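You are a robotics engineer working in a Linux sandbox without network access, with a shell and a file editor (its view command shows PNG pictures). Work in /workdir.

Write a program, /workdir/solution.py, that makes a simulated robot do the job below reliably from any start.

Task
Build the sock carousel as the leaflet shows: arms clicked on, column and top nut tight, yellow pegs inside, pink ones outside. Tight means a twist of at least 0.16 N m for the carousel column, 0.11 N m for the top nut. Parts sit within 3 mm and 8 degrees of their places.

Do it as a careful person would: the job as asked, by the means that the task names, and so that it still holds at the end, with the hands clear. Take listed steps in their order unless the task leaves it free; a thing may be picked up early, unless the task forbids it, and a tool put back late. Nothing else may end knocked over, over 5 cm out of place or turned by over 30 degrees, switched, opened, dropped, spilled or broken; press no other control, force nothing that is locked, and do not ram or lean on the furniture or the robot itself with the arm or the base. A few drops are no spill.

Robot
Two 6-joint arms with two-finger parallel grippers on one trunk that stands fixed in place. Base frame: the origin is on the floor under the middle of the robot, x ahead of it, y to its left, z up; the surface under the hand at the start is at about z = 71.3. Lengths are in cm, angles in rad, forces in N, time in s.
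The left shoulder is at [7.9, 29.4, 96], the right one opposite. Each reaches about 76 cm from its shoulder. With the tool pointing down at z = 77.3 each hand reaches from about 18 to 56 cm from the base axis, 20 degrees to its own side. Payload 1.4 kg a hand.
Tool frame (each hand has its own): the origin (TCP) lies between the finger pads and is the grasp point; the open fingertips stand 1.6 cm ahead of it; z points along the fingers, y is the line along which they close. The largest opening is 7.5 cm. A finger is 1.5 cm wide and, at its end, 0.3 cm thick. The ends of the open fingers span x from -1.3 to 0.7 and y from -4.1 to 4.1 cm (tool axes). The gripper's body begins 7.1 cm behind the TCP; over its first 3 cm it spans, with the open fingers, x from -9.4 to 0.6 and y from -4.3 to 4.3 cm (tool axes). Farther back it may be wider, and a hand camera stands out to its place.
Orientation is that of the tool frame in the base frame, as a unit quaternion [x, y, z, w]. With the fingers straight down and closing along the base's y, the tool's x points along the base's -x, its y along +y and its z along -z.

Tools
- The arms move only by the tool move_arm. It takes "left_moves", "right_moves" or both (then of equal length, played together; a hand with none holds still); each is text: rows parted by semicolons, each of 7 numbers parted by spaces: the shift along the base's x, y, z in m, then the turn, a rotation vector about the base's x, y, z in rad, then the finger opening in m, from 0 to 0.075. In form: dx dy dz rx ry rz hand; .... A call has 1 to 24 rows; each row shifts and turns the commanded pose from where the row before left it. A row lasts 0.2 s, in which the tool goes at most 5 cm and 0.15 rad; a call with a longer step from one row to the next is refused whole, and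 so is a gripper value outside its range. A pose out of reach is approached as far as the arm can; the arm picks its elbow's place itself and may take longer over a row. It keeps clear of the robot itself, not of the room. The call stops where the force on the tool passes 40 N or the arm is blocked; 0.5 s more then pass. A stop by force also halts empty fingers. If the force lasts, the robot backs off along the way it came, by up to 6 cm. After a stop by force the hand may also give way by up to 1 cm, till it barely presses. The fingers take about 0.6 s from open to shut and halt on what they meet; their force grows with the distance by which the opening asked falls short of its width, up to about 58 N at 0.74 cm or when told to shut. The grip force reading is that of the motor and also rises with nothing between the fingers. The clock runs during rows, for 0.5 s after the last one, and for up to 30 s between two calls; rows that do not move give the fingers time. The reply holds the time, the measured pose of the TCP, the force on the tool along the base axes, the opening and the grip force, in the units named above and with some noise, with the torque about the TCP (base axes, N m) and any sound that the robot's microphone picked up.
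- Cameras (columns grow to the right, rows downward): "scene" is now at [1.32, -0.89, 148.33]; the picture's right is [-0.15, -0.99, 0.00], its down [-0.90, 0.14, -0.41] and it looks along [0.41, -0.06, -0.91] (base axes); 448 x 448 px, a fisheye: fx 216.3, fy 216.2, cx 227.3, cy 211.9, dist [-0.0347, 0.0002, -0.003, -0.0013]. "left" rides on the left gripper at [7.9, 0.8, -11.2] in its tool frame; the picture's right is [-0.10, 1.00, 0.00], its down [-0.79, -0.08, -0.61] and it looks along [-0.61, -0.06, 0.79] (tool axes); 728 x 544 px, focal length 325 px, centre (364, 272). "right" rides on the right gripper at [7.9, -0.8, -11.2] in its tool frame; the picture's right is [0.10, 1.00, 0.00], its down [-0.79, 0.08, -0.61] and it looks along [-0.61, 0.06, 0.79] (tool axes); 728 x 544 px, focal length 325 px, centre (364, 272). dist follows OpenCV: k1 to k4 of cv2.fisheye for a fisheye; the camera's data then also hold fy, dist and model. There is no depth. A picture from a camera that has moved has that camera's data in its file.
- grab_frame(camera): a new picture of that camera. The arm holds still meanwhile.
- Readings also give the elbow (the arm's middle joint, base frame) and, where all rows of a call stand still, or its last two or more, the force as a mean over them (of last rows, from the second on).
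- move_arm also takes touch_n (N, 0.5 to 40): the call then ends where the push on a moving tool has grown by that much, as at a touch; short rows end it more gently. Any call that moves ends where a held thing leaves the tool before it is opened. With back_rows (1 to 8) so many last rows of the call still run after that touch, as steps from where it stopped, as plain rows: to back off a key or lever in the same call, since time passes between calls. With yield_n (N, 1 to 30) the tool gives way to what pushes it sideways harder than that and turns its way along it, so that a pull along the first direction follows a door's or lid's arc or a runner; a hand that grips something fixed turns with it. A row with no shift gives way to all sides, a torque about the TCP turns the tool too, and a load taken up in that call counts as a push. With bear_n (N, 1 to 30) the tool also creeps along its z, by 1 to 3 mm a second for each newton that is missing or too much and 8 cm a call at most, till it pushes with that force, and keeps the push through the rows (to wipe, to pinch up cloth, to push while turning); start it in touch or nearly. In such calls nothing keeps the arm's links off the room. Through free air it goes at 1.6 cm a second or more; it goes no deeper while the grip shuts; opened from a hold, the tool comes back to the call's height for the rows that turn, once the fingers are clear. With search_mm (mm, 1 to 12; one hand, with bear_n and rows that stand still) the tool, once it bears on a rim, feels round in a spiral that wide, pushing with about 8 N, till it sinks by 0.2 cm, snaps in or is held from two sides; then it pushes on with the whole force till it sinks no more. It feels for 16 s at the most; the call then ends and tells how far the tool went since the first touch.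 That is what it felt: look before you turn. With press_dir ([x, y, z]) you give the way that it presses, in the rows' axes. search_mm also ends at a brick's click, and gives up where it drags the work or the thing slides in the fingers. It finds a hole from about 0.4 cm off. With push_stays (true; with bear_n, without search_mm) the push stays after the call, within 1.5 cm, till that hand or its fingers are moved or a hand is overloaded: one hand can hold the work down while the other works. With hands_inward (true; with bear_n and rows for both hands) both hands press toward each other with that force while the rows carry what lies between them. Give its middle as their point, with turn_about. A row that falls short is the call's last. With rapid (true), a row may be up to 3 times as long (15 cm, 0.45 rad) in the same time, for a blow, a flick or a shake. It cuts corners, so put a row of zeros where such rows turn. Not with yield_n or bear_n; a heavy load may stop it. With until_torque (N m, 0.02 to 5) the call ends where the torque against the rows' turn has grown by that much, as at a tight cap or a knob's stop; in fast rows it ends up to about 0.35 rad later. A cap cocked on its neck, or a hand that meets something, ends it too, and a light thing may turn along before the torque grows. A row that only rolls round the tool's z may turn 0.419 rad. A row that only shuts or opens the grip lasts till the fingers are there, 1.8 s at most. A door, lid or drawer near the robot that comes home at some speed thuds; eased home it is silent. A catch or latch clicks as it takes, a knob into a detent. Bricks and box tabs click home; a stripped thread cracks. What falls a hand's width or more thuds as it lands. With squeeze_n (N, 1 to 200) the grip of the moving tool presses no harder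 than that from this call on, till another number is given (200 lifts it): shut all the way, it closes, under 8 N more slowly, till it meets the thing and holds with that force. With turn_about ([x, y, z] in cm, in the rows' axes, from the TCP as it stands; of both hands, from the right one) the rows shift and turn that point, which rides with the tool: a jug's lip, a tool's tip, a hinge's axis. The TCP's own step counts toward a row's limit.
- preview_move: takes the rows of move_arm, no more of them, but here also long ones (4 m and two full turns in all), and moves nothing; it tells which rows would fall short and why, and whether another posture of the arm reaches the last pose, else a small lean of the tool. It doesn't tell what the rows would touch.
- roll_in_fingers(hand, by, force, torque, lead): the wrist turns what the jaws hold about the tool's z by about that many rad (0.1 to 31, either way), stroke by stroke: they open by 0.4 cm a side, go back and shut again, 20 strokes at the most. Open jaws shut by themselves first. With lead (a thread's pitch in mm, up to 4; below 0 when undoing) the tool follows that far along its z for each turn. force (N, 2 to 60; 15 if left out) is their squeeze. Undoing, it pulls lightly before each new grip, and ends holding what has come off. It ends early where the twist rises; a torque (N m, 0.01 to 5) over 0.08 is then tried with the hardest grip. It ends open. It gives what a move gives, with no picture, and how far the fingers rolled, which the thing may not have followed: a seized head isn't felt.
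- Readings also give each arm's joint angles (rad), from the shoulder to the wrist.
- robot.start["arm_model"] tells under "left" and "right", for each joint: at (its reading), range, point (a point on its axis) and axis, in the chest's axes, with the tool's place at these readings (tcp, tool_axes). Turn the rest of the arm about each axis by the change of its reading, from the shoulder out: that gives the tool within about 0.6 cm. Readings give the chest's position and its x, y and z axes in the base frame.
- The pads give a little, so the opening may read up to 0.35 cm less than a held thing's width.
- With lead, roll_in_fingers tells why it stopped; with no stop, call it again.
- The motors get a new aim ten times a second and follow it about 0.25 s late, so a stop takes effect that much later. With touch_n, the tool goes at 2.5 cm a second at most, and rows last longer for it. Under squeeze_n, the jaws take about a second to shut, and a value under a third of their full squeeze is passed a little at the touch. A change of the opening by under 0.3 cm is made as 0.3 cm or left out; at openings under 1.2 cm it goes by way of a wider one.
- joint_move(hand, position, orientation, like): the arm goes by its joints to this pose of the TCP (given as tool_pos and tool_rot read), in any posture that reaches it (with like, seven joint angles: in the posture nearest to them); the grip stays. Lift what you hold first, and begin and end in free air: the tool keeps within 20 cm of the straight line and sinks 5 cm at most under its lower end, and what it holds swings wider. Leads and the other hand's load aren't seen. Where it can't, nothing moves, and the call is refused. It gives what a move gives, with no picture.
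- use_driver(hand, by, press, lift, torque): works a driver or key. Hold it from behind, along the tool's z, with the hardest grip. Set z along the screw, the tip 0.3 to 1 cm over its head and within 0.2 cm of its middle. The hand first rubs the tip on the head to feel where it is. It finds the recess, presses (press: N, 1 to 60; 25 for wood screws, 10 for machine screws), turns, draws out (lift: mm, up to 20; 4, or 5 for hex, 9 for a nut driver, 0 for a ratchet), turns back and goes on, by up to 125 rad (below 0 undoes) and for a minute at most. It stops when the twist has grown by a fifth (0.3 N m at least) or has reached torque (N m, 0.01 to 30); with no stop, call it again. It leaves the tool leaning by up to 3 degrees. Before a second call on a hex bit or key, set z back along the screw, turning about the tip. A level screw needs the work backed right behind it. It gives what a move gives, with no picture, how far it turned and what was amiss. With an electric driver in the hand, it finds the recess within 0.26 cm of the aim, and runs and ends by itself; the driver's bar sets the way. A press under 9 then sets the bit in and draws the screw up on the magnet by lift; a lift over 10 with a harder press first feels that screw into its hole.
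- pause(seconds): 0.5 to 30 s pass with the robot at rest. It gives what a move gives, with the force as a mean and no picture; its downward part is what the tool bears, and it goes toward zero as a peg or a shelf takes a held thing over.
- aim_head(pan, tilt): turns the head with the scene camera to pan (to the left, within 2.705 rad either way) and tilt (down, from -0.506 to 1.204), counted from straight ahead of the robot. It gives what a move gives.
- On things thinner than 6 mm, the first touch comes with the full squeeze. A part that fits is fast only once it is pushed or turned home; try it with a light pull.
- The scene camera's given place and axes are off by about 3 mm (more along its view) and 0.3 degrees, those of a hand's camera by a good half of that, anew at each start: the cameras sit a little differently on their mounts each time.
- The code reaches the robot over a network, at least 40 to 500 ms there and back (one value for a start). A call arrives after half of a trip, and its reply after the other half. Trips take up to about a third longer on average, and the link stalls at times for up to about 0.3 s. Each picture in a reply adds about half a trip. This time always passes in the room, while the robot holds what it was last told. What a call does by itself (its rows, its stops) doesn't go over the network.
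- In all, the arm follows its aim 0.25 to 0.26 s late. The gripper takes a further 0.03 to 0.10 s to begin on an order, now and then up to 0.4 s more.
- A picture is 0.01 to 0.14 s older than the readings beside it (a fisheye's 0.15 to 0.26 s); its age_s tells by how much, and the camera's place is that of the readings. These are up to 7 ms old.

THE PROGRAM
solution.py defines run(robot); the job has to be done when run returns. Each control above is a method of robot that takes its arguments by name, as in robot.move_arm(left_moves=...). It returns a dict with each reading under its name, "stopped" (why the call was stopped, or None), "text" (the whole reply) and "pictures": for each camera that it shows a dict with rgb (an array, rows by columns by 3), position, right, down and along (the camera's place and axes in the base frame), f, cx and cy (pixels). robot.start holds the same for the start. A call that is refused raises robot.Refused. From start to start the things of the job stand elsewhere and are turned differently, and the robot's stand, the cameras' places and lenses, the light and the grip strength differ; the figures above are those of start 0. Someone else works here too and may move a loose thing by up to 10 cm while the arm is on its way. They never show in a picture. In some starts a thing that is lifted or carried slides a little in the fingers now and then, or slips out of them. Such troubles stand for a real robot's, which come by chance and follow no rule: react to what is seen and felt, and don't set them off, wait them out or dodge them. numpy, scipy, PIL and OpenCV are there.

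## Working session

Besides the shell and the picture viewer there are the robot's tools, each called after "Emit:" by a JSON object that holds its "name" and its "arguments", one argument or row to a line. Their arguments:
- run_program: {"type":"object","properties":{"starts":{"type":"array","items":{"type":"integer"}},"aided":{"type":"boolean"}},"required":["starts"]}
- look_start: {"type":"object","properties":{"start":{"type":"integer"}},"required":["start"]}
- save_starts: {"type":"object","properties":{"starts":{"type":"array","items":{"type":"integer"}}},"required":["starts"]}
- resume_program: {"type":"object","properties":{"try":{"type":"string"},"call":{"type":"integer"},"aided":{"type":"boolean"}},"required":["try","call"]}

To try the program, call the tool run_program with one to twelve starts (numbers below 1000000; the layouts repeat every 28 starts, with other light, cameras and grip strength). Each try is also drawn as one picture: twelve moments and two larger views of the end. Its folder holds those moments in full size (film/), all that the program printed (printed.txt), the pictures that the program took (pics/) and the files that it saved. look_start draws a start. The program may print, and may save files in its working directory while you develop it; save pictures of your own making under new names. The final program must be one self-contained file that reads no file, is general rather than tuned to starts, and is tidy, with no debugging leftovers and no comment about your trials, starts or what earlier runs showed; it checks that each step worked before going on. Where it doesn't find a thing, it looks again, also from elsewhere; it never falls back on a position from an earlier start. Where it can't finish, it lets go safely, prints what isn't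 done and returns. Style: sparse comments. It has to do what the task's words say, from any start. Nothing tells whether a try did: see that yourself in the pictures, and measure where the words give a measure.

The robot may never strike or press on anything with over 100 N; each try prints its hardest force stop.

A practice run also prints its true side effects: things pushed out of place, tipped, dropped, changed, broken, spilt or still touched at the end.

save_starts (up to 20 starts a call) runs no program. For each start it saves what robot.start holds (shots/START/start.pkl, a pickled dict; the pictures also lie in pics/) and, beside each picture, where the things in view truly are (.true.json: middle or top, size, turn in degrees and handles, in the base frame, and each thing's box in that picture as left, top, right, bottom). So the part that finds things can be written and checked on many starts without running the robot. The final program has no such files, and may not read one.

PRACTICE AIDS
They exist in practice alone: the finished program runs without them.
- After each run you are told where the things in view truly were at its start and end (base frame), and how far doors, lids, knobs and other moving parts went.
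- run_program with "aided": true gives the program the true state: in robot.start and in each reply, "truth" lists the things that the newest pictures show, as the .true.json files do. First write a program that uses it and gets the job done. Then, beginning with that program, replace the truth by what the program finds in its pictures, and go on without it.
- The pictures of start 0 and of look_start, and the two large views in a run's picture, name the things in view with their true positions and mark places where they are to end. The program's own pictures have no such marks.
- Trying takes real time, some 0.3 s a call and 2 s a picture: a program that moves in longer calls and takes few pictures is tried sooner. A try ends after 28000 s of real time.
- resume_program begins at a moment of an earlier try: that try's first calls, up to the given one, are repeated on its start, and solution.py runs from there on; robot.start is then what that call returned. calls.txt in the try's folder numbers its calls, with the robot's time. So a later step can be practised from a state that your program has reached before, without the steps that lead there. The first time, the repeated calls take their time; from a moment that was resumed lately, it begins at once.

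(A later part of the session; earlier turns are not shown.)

```bash
cd /workdir && cat dev/src/g_job.py
```

```text
# ---------------------------------------------------------------- the job

def tool_pose(at, facing, tilt=0.0, roll=0.0):
    """Fingers down, leaning their tips by tilt toward the heading facing, and rolled about themselves."""
    return pose(at) @ about(Z, facing) @ about(Y, PI - tilt) @ about(Z, roll)


PARKED = np.array([-1.2, -0.15, 1.8, 1.49, 0, 0])


class Workplace:
    def __init__(self, robot):
        self.robot, self.random = robot, np.random.default_rng(1)
        self.hands = [Hand(robot, name) for name in ('left', 'right')]
        self.carousel, self.tight, self.doubt = None, set(), 0
        for hand in self.hands:
            hand.anchor()
            hand.swing(np.r_[hand.aim[0], PARKED[1:]], self.parking(hand))
        robot.aim_head(pan=-0.15, tilt=0.95)
        self.room = Room(self.overview())
        self.ground = Heights.ground(self.room, self.hands)
        self.map = Map(self.room, self.hands)

    def overview(self):
        plan = plan_view(self.robot.grab_frame(camera='scene')['pictures']['scene'])
        plan.view = View(None, None, None, plan.camera)
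        return plan

    def loose(self, kind):
        return kind.count - (self.carousel.count(kind) if self.carousel else 0)

    @staticmethod
    def parking(hand):
        return PARKED * [hand.side, 1, 1, 1, 1, 1]

    def heights(self, *without):
        bodies = [(BERTH if part.kind in PEGS.values() and part.upright and part.frame[2, 3] < TABLE + 0.3 else part.kind.shape,
                   part.frame) for part in self.map.parts if part not in without]
        return Heights(self.ground, bodies + (self.carousel.bodies() if self.carousel else []))

    @staticmethod
    def route(hand, goal, points, heights, margin):
        """Stops on a free way to goal: straight if it can be, else over higher or drawn-in postures."""
        def clear(a, b):
            path = hand.paced(a, b, 1.5)
            need = np.full(len(path), margin)
            need[:4], need[-4:] = min(margin, ends.get(id(a), margin)), min(margin, ends.get(id(b), margin))
            return (heights.arm_clearance(hand, path, points) >= np.maximum(need, MARGINS[0])).all()

        def above(joints):
            lifted = [hand.joints_for(shifted(hand.tool(joints), rise * Z)) for rise in (4, 9, 15)]
            raised = [joints - [0, bend, 0, 0, 0, 0] for bend in (0.15, 0.35)]
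            drawn = [np.r_[joints[0], lift, 1.55, 1.3, 0, joints[5]] for lift in (0.1, -0.3)]
            return [joints] + [stop for stop in lifted + raised + drawn if hand.leeway(stop) > 0.02 and clear(joints, stop)]
        start = hand.joints.copy()
        ends = {id(joints): float(heights.arm_clearance(hand, joints[None], points)[0]) for joints in (start, goal)}
        if clear(start, goal):
            return [goal]
        pairs = [(a, b) for b in above(goal) for a in above(start)]
        for a, b in sorted(pairs, key=lambda ab: length(ab[0] - start) + length(ab[0] - ab[1]) + length(ab[1] - goal)):
            if clear(a, b):
                return [stop for stop in (a, b) if stop is not start and stop is not goal] + [goal]
        return None

    def park(self, hands):
        for hand in hands:
            if np.abs(hand.aim - self.parking(hand)).max() > 0.15:
                self.go(hand, self.parking(hand))
            hand.anchored = False

    def travel(self, hand, goal, opening=None):
        self.park([other for other in self.hands if other is not hand])
        self.go(hand, goal, opening)

    def go(self, hand, goal, opening=None):
        if hand.leeway(goal) < -0.02:
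            raise Trouble('the %s arm does not reach so far' % hand.name)
        if not hand.anchored:
            hand.anchor()
        hand.leads, heights, points = hand.usual_leads, self.heights(), hand.points()
        if opening is not None:
            points = hand_points(min(opening, WIDE))
            swept = np.vstack([hand_points(width) for width in np.linspace(hand.width, min(opening, WIDE), 6)])
            for _ in range(3):
                if heights.clearance(carry(hand.here, swept)) < 0.6:
                    hand.slide(shifted(hand.here, 2.5 * Z))
        stops = next(filter(None, (self.route(hand, goal, points, heights, margin) for margin in (2.0, 1.0, 0.6))), None)
        if not stops:
            raise NoWay('no free way for the %s arm' % hand.name)
        if not hand.swing(*stops, opening=opening):
            raise Trouble('the %s arm was stopped: %s' % (hand.name, hand.reply['stopped']))

    def take_in(self, picture, slack):
        scene = picture.covered(self.carousel.pieces() if self.carousel else [], 0.2)
        blocks = detect(scene, self.room, slack, [BLOCK], [])
        known = [block for block in blocks if block.score > 0.7] or self.map.sure(BLOCK) * (slack < 1)
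        behind = scene.covered([(BLOCK.shape, block.frame) for block in known], 0)
        kinds = [kind for kind in KINDS[:-1] if self.loose(kind)]
        strays = [kind for kind in kinds if slack < 1
                  and sum(part.merit > 0.75 and not part.perched for part in self.map.of(kind)) < self.loose(kind)]
        self.map.absorb(scene, detect(behind, self.room, slack, kinds, strays) + blocks, slack)
        self.map.adjust()
        self.map.prune(self.loose)
        return scene

    def scan(self, hand):
        known = sum(view.arm is hand and len(view.notes) > 1 for view in self.map.views)
        return self.take_in(hand.look(), 1.0 if known < 2 else 0.6 if known < 5 else 0.25)

    def look_from(self, hand, joints):
        try:
            self.travel(hand, joints)
        except NoWay:
            return
        self.scan(hand)

    def viewpoints(self, hand, spots, weights, size):
        """Free postures that look toward these spots, and which of the spots each one shows."""
        rng = self.random
        aims = rng.choice(spots, size, p=weights / weights.sum()) + rng.normal(size=(size, 3)) * [4, 4, 0]
        tools = (tool_pose(aims, heading(aims - hand.shoulder[:3, 3]), rng.uniform(-0.15, 0.95, size))
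                 @ about(X, rng.normal(0, 0.25, size)) @ about(Z, rng.uniform(-1.7, 1.7, size))
                 @ pose(np.outer(rng.uniform(11, 20, size), -Z)))
        joints = hand.joints_for(tools)
        joints = joints[(hand.leeway(joints) > 0.06) & (tools[:, 2, 3] > TABLE + 10)]
        joints = joints[self.heights().arm_clearance(hand, joints + [0, 0.06, 0, 0, 0, 0], hand_points(WIDE)) >= 2]
        local = carry(inverse(hand.camera(joints, 0.0, hand.errors)), spots)
        across, down = (local[..., k] / np.maximum(local[..., 2], 0.1) for k in (0, 1))
        return joints, (np.abs(across) < 0.9) & (down > -0.7) & (down < -0.05) & (local[..., 2] < 33)

    def survey(self, hand, count):
        """Looks at the table from varied postures, chosen to show many parts and to tell the arm's errors apart."""
        looks = np.array([part.looks for part in self.map.parts], float)
        joints, shows = self.viewpoints(hand, np.array([part.middle for part in self.map.parts]), 1 + 0 * looks, 1500)
        trials = hand.errors + np.vstack([np.zeros(len(ERROR_SPREAD)), np.diag(ERROR_SPREAD) * 1e-3])
        cameras = hand.camera(joints[:, None], 0.0, trials)
        slopes = gap(cameras[:, 1:], cameras[:, :1]) * 1e3 * [1, 1, 1, 25, 25, 25] / 0.15
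        slopes *= (np.minimum(shows.sum(1), 4)[:, None, None] / 4) ** 2
        known, chosen = np.eye(len(ERROR_SPREAD)), []
        for _ in range(count):
            gain = np.linalg.slogdet(np.eye(6) + np.swapaxes(slopes, 1, 2) @ np.linalg.inv(known) @ slopes)[1]
            best = np.argmax(gain + shows @ (1.5 / (1 + looks) ** 2))
            known, looks = known + slopes[best] @ slopes[best].T, looks + shows[best]
            chosen.append(best)
        for step in range(count):
            best = min(chosen, key=lambda k: -shows[k].sum() if step < 2 else length(joints[k] - hand.aim))
            chosen.remove(best)
            self.look_from(hand, joints[best])

    def search(self, kind, count, looks):
        """Looks round the table until so many parts of this kind are known, first where the head sees their colour."""
        if len(self.map.sure(kind)) >= count:
            return True
        self.park(self.hands)
        plan = self.take_in(self.overview(), 0.3)
        plan = plan.covered([(part.kind.shape, part.frame) for part in self.map.parts if part.looks and part.merit > 0.5], 0.7)
        spots = box_points((10, -85, TABLE + 1), (85, 45, TABLE + 1), 2.5)
        spots = spots[self.room.holds(spots, 0.5)]
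        colour = cv2.blur(np.float32(plan.masks[kind.colour] & plan.free & ~plan.draw(LEAFLET, self.room.leaflet)), (17, 17))
        weights = 0.004 + colour[plan.index(spots)]
        for hand in self.hands:
            weights += 0.03 * np.exp(-(length((spots - hand.last_held)[:, :2]) / 12) ** 2)
        for _ in range(looks):
            options = [(hand, *view) for hand in self.hands for view in zip(*self.viewpoints(hand, spots, weights, 300))]
            hand, joints, shows = max(options, key=lambda option: option[2] @ weights)
            self.look_from(hand, joints)
            weights[shows] *= 0.35
            trace('search', kind.name, len(self.map.sure(kind)), count)
            if len(self.map.sure(kind)) >= count:
                return True
        return False

    @staticmethod
    def access(hand, frames, grips, heights, picking, rise=4.0):
        """For each grip, the cost of the best of these part poses (inf if none can be served), and that pose."""
        tools = (frames[:, None] @ grips.frames).reshape(-1, 4, 4)
        ways = -6 * tools[:, :3, 2] if picking else np.tile(rise * Z, (len(tools), 1))
        joints = hand.joints_for(shifted(tools[:, None], ways[:, None] * np.array([[0], [0.25], [0.6], [1]])))
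        leeway = hand.leeway(joints).min(1).reshape(len(frames), -1)
        joints = joints.reshape(*leeway.shape, 4, 6)
        guess = 0.04 / np.maximum(leeway, 1e-3) + 0.1 * np.nan_to_num(joints[..., 0, 4:] ** 2).sum(-1)
        guess[leeway < 0.015] = np.inf
        if picking:
            guess += 2.5 * (heights.clearance(carry(tools, SIGHT_LINES)) == 0).reshape(guess.shape)
        costs = np.full(len(grips.widths), np.inf)
        chosen = np.zeros(len(costs), int)
        for k, opening in enumerate(grips.openings(1.8 if picking else 1.1)):
            points = hand_points(opening, pad_points(grips.widths[k]))
            order = np.argsort(guess[:, k])[:np.isfinite(guess[:, k]).sum()]
            order = order[heights.clearance(carry(tools.reshape(*leeway.shape, 4, 4)[order, k], points)) > 0]
            for batch in np.array_split(order, len(order) // 6 + 1):
                if len(batch) and guess[batch[0], k] + 0.15 < costs[k]:
                    room = heights.arm_clearance(hand, joints[batch, k], points).min(1)
                    total = np.where(room > 0, guess[batch, k] + 0.3 / (room + 0.05), np.inf)
                    if total.min() < costs[k]:
                        costs[k], chosen[k] = total.min(), batch[total.argmin()]
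        return costs, frames[chosen]

    def free_spots(self, heights, radius):
        """Places on the table with room round them, those in easy reach of both arms first."""
        room = cv2.distanceTransform(np.uint8(heights.top <= TABLE), cv2.DIST_L2, 5)[::5, ::5] * heights.STEP
        spots = np.c_[np.argwhere(room > -1) * 5 * heights.STEP + heights.CORNER, np.full(room.size, TABLE)]
        reach = np.array([length((spots - hand.shoulder[:3, 3])[:, :2]) for hand in self.hands])
        score = np.minimum(room.ravel(), radius + 4) - 0.2 * np.abs(reach.min(0) - 36) - 0.1 * reach.max(0)
        score -= 0.5 * np.maximum(0, 28 - spots[:, 0])
        score[(room.ravel() < radius + 0.5) | (reach.min(0) > 56) | ~self.room.holds(spots, radius + 1.5)] = -np.inf
        chosen = []
        while np.isfinite(score.max()) and len(chosen) < 14:
            chosen.append(spots[score.argmax()])
            score[length(spots - chosen[-1]) < 5] = -np.inf
        return chosen

    def stages(self, kind, source, heights):
        """Poses in which a part from source can be set down on the way: standing, or lying as it does."""
        here = point(source, kind.shape.middle)
        rests = [rest for rest, _, _ in kind.rests if rest[2, 2] > 0.9 or abs(rest[2, :3] @ source[2, :3]) > 0.7]
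        spots = self.free_spots(heights, 2.5) + [here] * bool(self.room.holds(here, 3))
        shape = cloud(kind.shape, 0.8)
        for spot in spots:
            for rest in rests:
                upright = rest[2, 2] > 0.9
                for yaw in yaws(1 if upright and kind in (COLUMN, HUB, NUT) else 12, 2 * PI)[:6 if upright and kind.fold == 2 else 12]:
                    frame = lying_at(kind, rest, yaw, spot)
                    points = carry(frame, shape)
                    if heights.clearance(points + 0.2 * Z) >= 1 and self.room.holds(points, 1.5).all():
                        yield frame

    def pick_costs(self, hand, part, grips, heights):
        """Like access; a peg or a lying column may also be gripped askew, since the pads turn it true."""
        sources, levels = variants(part.kind, part.frame), np.round(point(grips.frames, 0.9 * Z)[:, 2]) * (not part.upright)
        costs, chosen = self.access(hand, sources, grips, heights, True)
        fees = (1.5, 4) if part.kind in PEGS.values() else (5, 7) * (part.kind is COLUMN and not part.upright)
        for (turn, fee), level in product(zip((0.35, 0.55), fees), set(levels[grips.widths < 5])):
            if (costs + grips.costs).min() > fee + 1:
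                rows, pivot = np.flatnonzero((levels == level) & (grips.widths < 5)), point(part.frame, level * Z)
                frames = np.vstack([pose(pivot, side * turn * Z) @ pose(-pivot) @ sources for side in (-1, 1)])
                askew, turned = self.access(hand, frames, grips[rows], heights, True)
                better = askew + fee < costs[rows]
                costs[rows[better]], chosen[rows[better]] = askew[better] + fee, turned[better]
        return costs, chosen

    def direct(self, part, ends, heights):
        """The moves that take a part straight to one of the ends, which are moves without a source."""
        for hand in self.hands:
            own = [end for end in ends if end.hand is hand]
            if own:
                grips = sum((end.grip for end in own[1:]), own[0].grip)
                for end, cost, source in zip(own, *self.pick_costs(hand, part, grips, heights)):
                    if np.isfinite(cost):
                        yield replace(end, cost=end.cost + cost, part=part, source=source)

    def holds_on(self, part, heights):
        """For each hand, the best grips that it can take on a part where it lies, with their costs and sources."""
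        grips = PEG_CARRIES if part.kind in PEGS.values() and part.upright else CARRIES[part.kind]
        for hand in self.hands:
            costs, sources = self.pick_costs(hand, part, grips, heights)
            order = np.argsort(costs + grips.costs)[:min(10, np.isfinite(costs).sum())]
            if len(order):
                yield hand, grips[order], (costs + grips.costs)[order], sources[order]

    def detours(self, part, onward):
        """Moves that set a part down elsewhere; onward gives the cost of going on from a pose."""
        kind, heights = part.kind, self.heights(part)
        holds = list(self.holds_on(part, heights))
        stages = list(self.stages(kind, part.frame, heights)) if holds else []
        moves, fee = [], DETOUR - 0.3 + 3 * (kind in PEGS.values())
        for index in self.random.permutation(len(stages))[:150]:
            options = []
            for hand, grips, costs, sources in holds:
                down, targets = self.access(hand, variants(kind, stages[index]), grips, heights, False)
                k = np.argmin(costs + 2 * down)
                options.append(Move(fee + costs[k] + 2 * down[k], part, hand, grips[[k]], sources[k], targets[k]))
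            move = min(options, key=lambda option: option.cost)
            if np.isfinite(move.cost):
                moves.append(replace(move, cost=move.cost + onward(move.target)))
            if sum(move.cost < FAR for move in moves) >= 10:
                break
        return moves

    def remoteness(self, place):
        return abs(min(length((place - hand.shoulder[:3, 3])[:2]) for hand in self.hands) - 42)

    def drags(self, part, heights):
        """Moves that slide a part over the table with the shut fingertips; a peg is laid down by that."""
        if part.kind not in HANDLES or not part.upright or part.perched:
            return
        body, points = carry(part.frame, cloud(part.kind.shape, 0.8)) + 0.2 * Z, hand_points(0)
        ways = outward(yaws(18, 2 * PI))[:, None] * np.arange(1, 13)[:, None]
        swept = body + ways[:, :, None]
        free = (heights.clearance(swept) >= np.minimum(0.1 * np.arange(1, 13), 0.6)) & self.room.holds(swept, 0).all(-1)
        for hand, handle in product(self.hands, HANDLES[part.kind]):
            grips = handle.grips
            for spot in carry(part.frame, handle.spots):
                behind = ways[:, 0] @ unit((part.middle - spot) * (X + Y))
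                rows = np.flatnonzero(free[:, 2] & (behind > (0.9 if handle.hooks else -2)))
                if not len(rows) or length((spot - hand.shoulder[:3, 3])[:2]) > 79:
                    continue
                costs, sources = self.access(hand, pose(spot) @ about(Z, yaws(24, 2 * PI)), grips, heights, False)
                for k in np.argsort(costs + grips.costs)[:min(2, np.isfinite(costs).sum())]:
                    joints = hand.joints_for(shifted(sources[k] @ grips.frames[k], ways[rows] - 0.4 * handle.hooks * Z))
                    room = np.minimum.accumulate(heights.arm_clearance(hand, joints, points) * free[rows], 1)
                    for row, step in np.argwhere(room > 0):
                        if step + 1 in handle.spans:
                            cost = handle.cost + costs[k] + grips.costs[k] + 0.3 / (room[row, step] + 0.05)
                            cost += (1 - handle.share) * (3 - behind[rows[row]] + self.random.random())
                            target = shifted(sources[k], ways[rows[row], step])
                            yield Move(cost, part, hand, grips[[k]], sources[k], target, handle=handle)

    def shifts(self, part, onward):
        """The most promising drags, with the cost of going on."""
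        best = {}
        for move in sorted(self.drags(part, self.heights(part)), key=lambda option: -option.cost):
            best[tuple(np.round(move.way, 1))] = move
        moves = sorted(best.values(), key=lambda move: move.cost + 0.3 * self.remoteness(part.middle + move.way))
        return [replace(move, cost=move.cost + onward(shifted(part.frame, move.way))) for move in moves[:24]]

    def outlook(self, part):
        """A function that tells how hard the part is to grip in a pose, once all is gone but the finished carousel."""
        heights = Heights(self.ground, [(ENVELOPE, self.carousel.frame)] + [(BLOCK.shape, block.frame) for block in self.map.of(BLOCK)])
        return lambda frame: min((costs[0] for _, _, costs, _ in self.holds_on(replace(part, frame=frame), heights)), default=FAR)

    def clearings(self, part):
        """Moves that take a neighbour out of the way of a part that no hand can get at."""
        def is_free(*gone):
            heights = self.heights(part, *gone)
            return any(self.holds_on(part, heights)) or any(
                self.remoteness(part.middle + move.way) < self.remoteness(part.middle) - 2 for move in self.drags(part, heights))
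        blockers = [other for other in self.map.parts if other is not part and other.kind in GRIPS
                    and length(other.middle - part.middle) < 24]
        if not is_free(*blockers):
            return []
        for other in sorted(blockers, key=lambda other: -length(other.middle - part.middle)):
            if is_free(*(rest for rest in blockers if rest is not other)):
                blockers.remove(other)
        moves = []
        for other in blockers:
            outlook = self.outlook(other)
            moves += self.detours(other, lambda frame: outlook(frame) + max(0, 22 - length(frame[:3, 3] - part.middle)))
        return moves


DETOUR, SPIN, FAR = 2.0, 1.2, 30.0
BERTH = Shape().solid(*rounded_box((1.4, 1.1, 1.0), 0.6, PEG_TOP - 0.65))
ENVELOPE = Shape().solid(ring(11.3, 0), ring(11.3, 15))
```

```bash
cd /workdir && sed -n 1,400p dev/src/h_build.py
```

```text
# ---------------------------------------------------------------- the carousel

HUB_SEAT, NUT_SEAT = FOOT_TOP + COLLAR_TOP, FOOT_TOP + SPINDLE_TOP
ARM_SLOTS = about(Z, yaws(4, 2 * PI)) @ pose([PIN_RADIUS - PIN_HOLE, 0, HUB_TOP])
SAG = 0.065


@dataclass
class Fitting:
    """slots: where the parts of a kind belong, on the foot or on the hub. lip: the part's point that leads in.
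    entry: its way from the first touch to the seat. weights: how much each miss counts then. rest: where it is let go."""
    slots: np.ndarray
    lip: tuple
    entry: float
    weights: np.ndarray
    rest: float = 0.0

    @property
    def hover(self):
        return self.entry - self.rest + 1.8


def tolerating(*slack, on_pin=False):
    """A pin that is pushed sideways turns with the hub, so such a miss also counts as a turn."""
    weights = np.diag(1 / np.array(slack))
    weights[5, 1] = -on_pin * weights[5, 5] / PIN_RADIUS
    return weights


ROUND = tolerating(0.08, 0.08, 0.3, 0.04, 0.04, 1)
SQUARE = tolerating(0.07, 0.3, 0.15, 0.05, 0.05, 0.025, on_pin=True)
FITTINGS = {COLUMN: Fitting(pose([FOOT_TOP * Z]), (0, 0, 0), STUD_TOP - FOOT_TOP, ROUND, 0.4),
            HUB: Fitting(pose([HUB_SEAT * Z]), (0, 0, 0), COLUMN_TOP - COLLAR_TOP, ROUND),
            ARM: Fitting(ARM_SLOTS, (PIN_HOLE, 0, 0), PIN_TOP - HUB_TOP,
                         tolerating(0.055, 0.07, 0.3, 0.04, 0.04, 0.045, on_pin=True)),
            NUT: Fitting(pose([NUT_SEAT * Z]), (0, 0, 0), COLUMN_TOP - SPINDLE_TOP, ROUND, 0.6),
            **{kind: Fitting(ARM_SLOTS @ pose([PEG_HOLES[colour], 0, ARM_TOP - PEG_NECK]), (0, 0, 0), PEG_NECK,
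                             tolerating(0.15, 0.04, 0.3, 0.05, 0.06, 0.06)) for colour, kind in PEGS.items()}}
ON_HUB = (ARM, *PEGS.values())


def find_arm(picture, guess, hole):
    """Fits an arm of the carousel that may lie a good way from guess."""
    def best(frames, count):
        return sorted(frames, key=lambda frame: -agreement(picture, ARM.shape, frame, 3))[:count]
    trials = best([guess @ pose([hole, 0.16 * across, 0], 0.04 * turn * Z) @ pose(-hole * X)
                   for across, turn in product(range(-5, 6), range(-3, 4))], 3)
    trials = [best(trial @ pose(np.outer(np.linspace(-1, 1, 13), X)), 1)[0] for trial in trials]
    prior = stiffness([0.15] * 3 + [0.025] * 3)
    return max((fit([picture], ARM.shape, trial, prior, reaches=(4, 3, 2, 2)) for trial in trials + [guess]),
               key=lambda result: result.met)


class Carousel:
    """What has been built. filled lists kinds with their slots' numbers. The hub spins and rocks on its spindle, and
    each arm keeps the skew with which it has clicked on."""

    def __init__(self, place):
        self.frame, self.filled, self.unchecked = pose([*place[:2], TABLE]), [], []
        self.spun, self.skews, self.lost = np.eye(4), np.zeros(4), False
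        self.update()

    def update(self):
        self.stem, self.rotor = Shape().add(FOOT.shape, UPRIGHT), Shape().add(DISC, UPRIGHT).add(PINS, UPRIGHT)
        for kind, index in self.filled:
            if kind in (COLUMN, ARM, NUT):
                (self.rotor if kind is ARM else self.stem).add(kind.shape, self.seat(kind, index))

    def add(self, kind, index):
        self.filled.append((kind, index))
        self.unchecked.append((kind, index))
        self.update()

    def remove(self, kind, index):
        self.filled.remove((kind, index))
        self.skews[index] *= kind is not ARM
        self.update()

    def count(self, kind):
        return (kind is FOOT) + sum(other is kind for other, _ in self.filled)

    @property
    def hub(self):
        return self.frame @ pose(HUB_SEAT * Z) @ self.spun

    def seat(self, kind, index):
        pin = ARM_SLOTS[index] @ pose(PIN_HOLE * X)
        return pin @ about(Z, self.skews[index] * (kind in ON_HUB)) @ inverse(pin) @ FITTINGS[kind].slots[index]

    def slot(self, kind, index):
        return (self.hub if kind in ON_HUB else self.frame) @ self.seat(kind, index)

    def pegs(self):
        return [(kind.shape, self.slot(kind, index)) for kind, index in self.filled if kind in PEGS.values()]

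    def pieces(self):
        return [(FOOT.shape, self.frame)] + [(kind.shape, self.slot(kind, index)) for kind, index in self.filled]

    def bodies(self):
        return [(self.stem, self.frame)] + [(self.rotor, self.hub)] * self.count(HUB) + self.pegs()

    def rockings(self):
        """The hub as it was, level, and sagging to its heavy side."""
        level = about(Z, heading(self.spun[:3, 0]))
        heavy = sum((ARM_SLOTS[index, :3, 0] for kind, index in self.filled if kind is ARM), np.zeros(3))
        sagging = level @ pose(1.6 * SAG * Z, SAG * np.cross(Z, unit(heavy)))
        return [self.spun, level] + [sagging] * bool(length(heavy) > 0.5) if self.count(ARM) else [level]

    def fit_stem(self, picture, shape, frame):
        prior = stiffness([0.4, 0.4, 0.12, 0.006, 0.006, 0.01])
        others = [(other, frame @ inverse(self.frame) @ place) for other, place in self.bodies()[1:]]
        return fit([picture.covered(others, 0.15)], shape, frame, prior, reaches=(8, 6, 4, 3, 2, 2))

    def locate(self, picture, turn=0.0):
        """Finds the foot, and the hub, which may have spun by turn; gives the foot's pose as this picture has it."""
        stem = self.fit_stem(picture, self.stem, self.frame)
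        if stem.met < 0.5 and stem.count > 40:
            shapes, guess = [self.stem] + [FOOT.shape] * (not self.count(HUB)), snap(picture, FOOT, self.frame, 3)
            stem = max(stem, *(self.fit_stem(picture, shape, guess) for shape in shapes), key=lambda result: result.met)
            if stem.met < 0.35:
                self.lost = True
                raise Trouble('the carousel is not where it was')
        elif stem.met < 0.5:
            stem.frame = self.frame
        LAST[:] = stem, None
        self.frame = pose([*stem.frame[:2, 3], TABLE])
        if not self.count(HUB):
            return stem.frame
        seat, scene = stem.frame @ pose(HUB_SEAT * Z), picture.covered([(self.stem, stem.frame)], -0.02)
        turns = np.arange(-int(turn / 0.025), int(turn / 0.025) + 1) * 0.025
        trials = [(agreement(scene, self.rotor, seat @ about(Z, angle) @ rocking, 3) - 0.05 * min(abs(angle), 0.5),
                   seat @ about(Z, angle) @ rocking) for rocking in self.rockings()[:3 if turn else 1] for angle in turns]
        scene = scene.covered([(shape, seat @ self.spun @ inverse(self.hub) @ frame) for shape, frame in self.pegs()]
                              * (turn < 0.3), 0.1)
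        prior = stiffness([0.1, 0.1, 0.1, *[0.03 if self.count(ARM) else 0.003] * 2, 0.04 if turn else 0.012])
        rotor = max((fit([scene], self.rotor, frame, prior, nudge(frame, np.r_[seat[:3, 3] - frame[:3, 3], 0, 0, 0]),
                         (4, 3, 2, 2)) for _, frame in sorted(trials, key=lambda trial: -trial[0])[:4]),
                    key=lambda result: result.met)
        self.spun = inverse(seat) @ rotor.frame
        LAST[1] = rotor
        return stem.frame

    def seen_slot(self, picture, foot, kind, index):
        """A slot's pose in a picture that has the foot there. A peg's is taken from its own arm."""
        drift = foot @ inverse(self.frame)
        if kind not in PEGS.values():
            return drift @ self.slot(kind, index)
        scene = picture.covered([(self.stem, foot)] + [(shape, drift @ frame) for shape, frame in self.pegs()], 0.1)
        arm = find_arm(scene, drift @ self.slot(ARM, index), PEG_HOLES[kind.colour])
        trace('   arm', arm.met, arm.count, gap(arm.frame, drift @ self.slot(ARM, index)))
        LAST[2:] = [arm]
        if arm.met < 0.4:
            raise Trouble('the arm for the %s is not to be made out' % kind.name)
        return arm.frame @ inverse(self.seat(ARM, index)) @ self.seat(kind, index)

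    def sight(self, picture, kind, index, turn=0.0):
        return self.seen_slot(picture, self.locate(picture, turn), kind, index)

    def inspect(self, picture, foot, kind, index):
        """How far above its seat a fitted part stands: inf if it is missing, nan if this picture cannot tell."""
        try:
            seat, lip = self.seen_slot(picture, foot, kind, index), FITTINGS[kind].lip
        except Trouble:
            return np.nan
        others = [(entry[0].shape, foot @ inverse(self.frame) @ self.slot(*entry)) for entry in self.filled if entry != (kind, index)]
        scene = picture.covered([(FOOT.shape, foot)] + others, -0.02).tinted(kind.colour)
        trials = shifted(seat, np.outer(np.arange(0, FITTINGS[kind].entry, 0.15), Z))
        start = max(trials, key=lambda frame: agreement(scene, kind.shape, frame, 3))
        result = fit([scene], kind.shape, start, stiffness([0.06, 0.06, 0.2, 0.02, 0.02, 0.02]), reaches=(4, 3, 2, 2))
        points = carry(result.frame, 0.8 * cloud(kind.shape, 0.4) + 0.2 * kind.shape.middle)
        shown = scene.shows(points)
        colour = picture.masks[kind.colour][picture.index(points[shown])].sum() / (shown.sum() + 1)
        height = point(result.frame - seat, lip)[2]
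        trace('inspect', kind.name, index, height, 'met', result.met, result.count, 'colour', colour, shown.mean())
        if shown.mean() < 0.2 or result.count < 20:
            return np.nan
        return height if result.met > 0.4 and colour > 0.3 else np.inf if colour < 0.3 else np.nan


LAST = []


# ---------------------------------------------------------------- building

def regard_load(hand, picture):
    """Finds how the part sits in the fingers; it can slide and swivel between the pads."""
    load, pads = hand.load, hand.here @ pose(0.7 * Z)
    shape, scene, last = load.kind.shape, picture.tinted(load.kind.colour), hand.here @ load.seat

    def fit_from(start, centre):
        arm = lever(pads[:3, 3] - centre[:3, 3])
        prior = arm.T @ stiffness([0.2, 0.06, 0.15, 0.02, 0.06, 0.02], pads[:3, :3]) @ arm
        return fit([scene], shape, start, prior, centre, (7, 5, 4, 3, 2, 2))
    result = fit_from(last, hand.here @ load.taken)
    if result.met < 0.7:
        slips = [pads @ pose([0.3 * x, 0, 0.3 * z], 0.1 * turn * Y) @ inverse(pads) @ last
                 for x, z, turn in product(range(-3, 4), repeat=3)]
        slips.sort(key=lambda frame: -agreement(scene, shape, frame, 4))
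        other = max((fit_from(slip, slip) for slip in slips[:5]), key=lambda option: option.met)
        if other.met > result.met + 0.1:
            result, load.taken = other, inverse(hand.here) @ other.frame
    load.seat = inverse(hand.here) @ result.frame
    trace('   held', result.met, result.count, load.seat[:3, 3])
    return result.met


class Hunch:
    """Guesses at how far a slot truly lies from where it is seen. A picture tells least along its line of sight."""
    GRID = np.array(list(product(np.linspace(-3, 3, 25), *[np.linspace(-3, 3, 7)] * 2)))

    def __init__(self, sight, weights):
        self.errors = self.GRID @ [0.2 * sight, 0.045 * X, 0.045 * Y] - 0.04 * sight
        self.odds, self.weights = (1 + self.GRID ** 2 / 6).prod(1) ** -3.5, weights

    def chance(self, misses):
        return np.exp(-length(misses @ self.weights) ** 2 / 2)

    def best(self):
        shares = self.chance(self.errors[:, None] - self.errors) * self.odds
        return np.average(self.errors, 0, shares[shares.sum(1).argmax()])

    def landed(self, seen):
        """The load has come down on the rim, or on its bevel, and is seen this far from the rim's middle."""
        misses = seen - self.errors
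        heights = misses[:, 2] + 0.1 * self.chance(misses / 2)
        self.odds *= (1 - 0.8 * self.chance(misses)) * (0.05 + np.exp(-(heights / 0.08) ** 2 / 2))


SWEEP = 1.8


@dataclass
class Thread:
    """knob: the height at which the part is turned; twist: the reading at which it is tight, joint friction included."""
    knob: float
    strokes: int
    twist: float


THREADS = {COLUMN: Thread(7.5, 7, 0.42), NUT: Thread(2.2, 12, 0.36)}


def cheapest(moves):
    return min((move.cost for move in moves), default=np.inf)


class Builder(Workplace):
    def confirm(self, picture, part, guess, planned, slack):
        """The motion that takes the part from planned to where this picture has it, near guess."""
        kind, corners = part.kind, carry(part.frame, part.kind.shape.corners)
        others = [(other.kind.shape, guess @ inverse(kind.like(part.frame, guess)) @ other.frame)
                  for other in self.map.parts if other is not part and length(other.middle - part.middle) < 15
                  and other.kind.shape.hides(carry(inverse(other.frame), corners), point(inverse(other.frame), picture.eye)).any()]
        scene = picture.covered(others, 0.05)
        sighting = judge(scene, kind, guess, 0, 0.2)
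        if sighting.fit.met < 0.65:
            sighting = max(sighting, judge(scene, kind, snap(scene, kind, guess, 1.5), 0, 0.2), key=lambda one: one.fit.met)
        seen, inside = coverage(scene, kind, sighting.fit.frame)[:2]
        frame = shifted(sighting.frame, point(sighting.fit.frame - sighting.frame, kind.shape.middle))
        trace('confirm', kind.name, sighting.fit.met, sighting.fit.count, inside, seen, gap(frame, planned), gap(frame, sighting.frame)[:3])
        if part not in self.map.parts or sighting.fit.met < 0.45 or sighting.fit.met + inside < 1.05:
            if part in self.map.parts and others and seen < 0.35 and part.looks > 2:
                return kind.like(guess, planned) @ inverse(planned)
            part.merit *= 0.8 if inside > 0.2 else 0.5
        elif self.map.agrees(replace(part, frame=frame), planned, slack):
            return kind.like(frame, planned) @ inverse(planned)
        else:
            self.map.put(kind, shifted(sighting.frame, (part.rest - sighting.frame)[2, 3] * Z), 0.6, part)
        raise Trouble('the %s is not where it was' % kind.name)

    def approach(self, move, way, opening):
        """Comes to within way of a grip and looks at the part again; gives the motion that mends the plan."""
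        hand, part, planned = move.hand, move.part, move.part.frame
        self.travel(hand, hand.joints_for(shifted(move.source @ move.grip.frames[0], way)), opening)
        picture = self.scan(hand)
        picture.camera, guess = hand.here @ hand.lens(), part.frame
        for seen, relative, _ in picture.view.notes:
            if seen is part:
                guess = shifted(guess, point(picture.camera @ relative - guess, part.kind.shape.middle))
        return self.confirm(picture, part, guess, planned, 1.3)

    def pick(self, move):
        hand, part, grip, width = move.hand, move.part, move.grip.frames[0], move.grip.widths[0]
        planned, tool = part.frame, move.source @ grip
        motion = self.approach(move, -6 * tool[:3, 2], width + 1.9)
        hand.settle(motion @ tool @ pose(-2.4 * Z), 0.3, 3)
        tool = self.confirm(hand.look(), part, motion @ planned, motion @ planned, 0.5) @ motion @ tool
        if not hand.slide(tool, 0.8):
            raise Trouble('something is in the way of the %s' % part.kind.name)
        hand.settle(tool, 0.3, 3)
        trace('pick miss', gap(tool, hand.here))
        if length(gap(tool, hand.here)[:3]) > 0.7:
            raise Trouble('the fingers do not get round the %s' % part.kind.name)
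        hand.stay(1, 0, squeeze_n=200)
        self.map.parts.remove(part)
        step = gap(inverse(hand.here) @ tool, UPRIGHT) * [1, 0, 1, 0, 1, 0]
        seat = pose(step[:3], step[3:]) @ inverse(grip)
        hand.load = Load(part.kind, seat, seat, width, move)
        hand.check_load()
        hand.slide(shifted(hand.here, 4 * Z))
        hand.check_load()

    def drag(self, move):
        hand, part, handle = move.hand, move.part, move.handle
        tool = self.approach(move, 4 * Z, 0.0) @ move.source @ move.grip.frames[0]
        hand.settle(shifted(tool, 1.3 * Z), 0.25, 3)
        hand.slide(tool, 0.4, push=0.8 * handle.push)
        start = hand.here
        trace('drag from', gap(start, tool), hand.force, near(hand.robot, part.kind.name, part.middle, 8))
        hand.slide(shifted(tool, move.way / handle.share), 0.6, push=handle.push)
        self.map.put(part.kind, shifted(part.frame, handle.share * (hand.here - start)[:3, 3] * (X + Y)), 0.55, part)
        trace('drag to', gap(hand.here, tool), hand.force, move.way)
        hand.slide(shifted(hand.here, 4 * Z), 0.8)
        self.scan(hand)
        trace('dragged', near(hand.robot, part.kind.name, part.middle, 8))

    def let_go(self, hand, way):
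        hand.stay(2, hand.load.width + 1.2)
        hand.load = None
        hand.slide(shifted(hand.here, 1.5 * unit(way)), 0.8)
        hand.slide(shifted(hand.here, way - 1.5 * unit(way)))

    def set_down(self, hand, target):
        """Puts the load on the table, as nearly at target as the way it sits in the fingers allows."""
        load = hand.load

        def best_tool():
            exact, planned = target @ inverse(load.seat), target @ load.move.grip.frames[0]
            tools = nudge(exact, np.outer(np.linspace(0, 1, 8), gap(planned, exact)))
            fits = hand.reaches(tools) & hand.reaches(shifted(tools, 3 * Z))
            chosen = tools[fits.argmax() if fits.any() else -1]
            return shifted(chosen, (carry(exact, load.points)[:, 2].min() - carry(chosen, load.points)[:, 2].min()) * Z)
        self.travel(hand, hand.joints_for(shifted(best_tool(), 3 * Z)))
        hand.check_load()
        regard_load(hand, hand.look())
        tool = best_tool()
        hand.settle(shifted(tool, 0.7 * Z), 0.15, 3)
        hand.land(tool)
        trace('set down', near(hand.robot, load.kind.name.split()[-1], target[:3, 3], 8))
        self.map.put(load.kind, shifted(target, (hand.here @ load.seat - target)[:3, 3] * (X + Y)), 0.7)
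        self.let_go(hand, -6 * hand.here[:3, 2] if hand.here[2, 2] > -0.54 else 5 * Z)
        self.scan(hand)

    def aim_load(self, hand, index, turn, free=True):
        """Looks at the carousel, and at the load while that hangs free; gives the pose of the load's slot."""
        hand.check_load()
        picture, kind = hand.look(), hand.load.kind
        if free and regard_load(hand, picture) < 0.5:
            raise Trouble('the %s is not held as it should be' % kind.name)
        held = hand.here @ hand.load.seat
        picture.cover(kind.shape, held, 0.1)
        slot = kind.like(self.carousel.sight(picture, kind, index, turn), held)
        debug(hand, picture, held, slot)
        return slot

    def line_up(self, hand, index, offset):
        """Brings the load's lip to just above the rim of its slot, offset from where that is seen; gives this rim."""
        kind, fitting = hand.load.kind, FITTINGS[hand.load.kind]
        for look in range(4):
            rim = shifted(self.aim_load(hand, index, 0.2 * (look == 0)), fitting.entry * Z + offset) @ pose(fitting.lip)
            tip = hand.load.seat @ pose(fitting.lip)
            if not hand.reaches(shifted(rim, np.outer([1, fitting.rest - fitting.entry], Z)) @ inverse(tip)).all():
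                raise Trouble('the %s is held too much askew' % kind.name)
            aim = tip, rim, 0.45, fitting.weights
            miss = length(hand.miss(*aim)[0])
            trace('   miss', hand.miss(*aim)[0])
            if look and miss < 0.8 + 0.25 * look:
                break
            if miss > 4:
                hand.settle(shifted(rim, 0.55 * Z) @ inverse(tip), 0.3, 2)
            hand.trim(*aim)
        if length(hand.miss(*aim)[0]) > 4:
            raise Trouble('the %s does not come in line' % kind.name)
        return rim

    def enter(self, hand, index):
        """Dips the load past the rim of its slot, and learns from each landing on the rim; gives the slot's pose."""
        load, fitting = hand.load, FITTINGS[hand.load.kind]
        sight = unit(hand.here[:3] @ (load.seat @ pose(fitting.lip) - hand.lens())[:, 3])
        hunch = Hunch(sight, self.carousel.slot(load.kind, index)[:3, :2] @ fitting.weights[:2, :2])
        for _ in range(10):
            error = hunch.best()
            rim, tip = self.line_up(hand, index, error), load.seat @ pose(fitting.lip)
            hand.dip(tip, (hand.here @ tip - rim)[2, 3] + 0.85)
            trace('dip', (rim - hand.here @ tip)[2, 3], hand.force, near(hand.robot, load.kind.name.split()[-1], rim[:3, 3], 5))
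            slot = self.aim_load(hand, index, 0.1, False)
            seen = (hand.here @ tip - slot @ pose(fitting.lip))[:3, 3] - fitting.entry * Z
            trace('sunk', -seen[2], error, seen)
            if min((error - seen)[2], (rim - hand.here @ tip)[2, 3]) > 0.3:
                return shifted(slot, error)
            hunch.landed(seen)
            hand.slide(shifted(hand.here, 0.8 * Z), 0.5)
        raise Trouble('the %s does not go in' % load.kind.name)

    def square(self, hand, index, slot):
        """Turns an arm on its pin until it points straight out, since it stays as it clicks on."""
        lip = pose(FITTINGS[ARM].lip)
        tip = hand.load.seat @ lip
```

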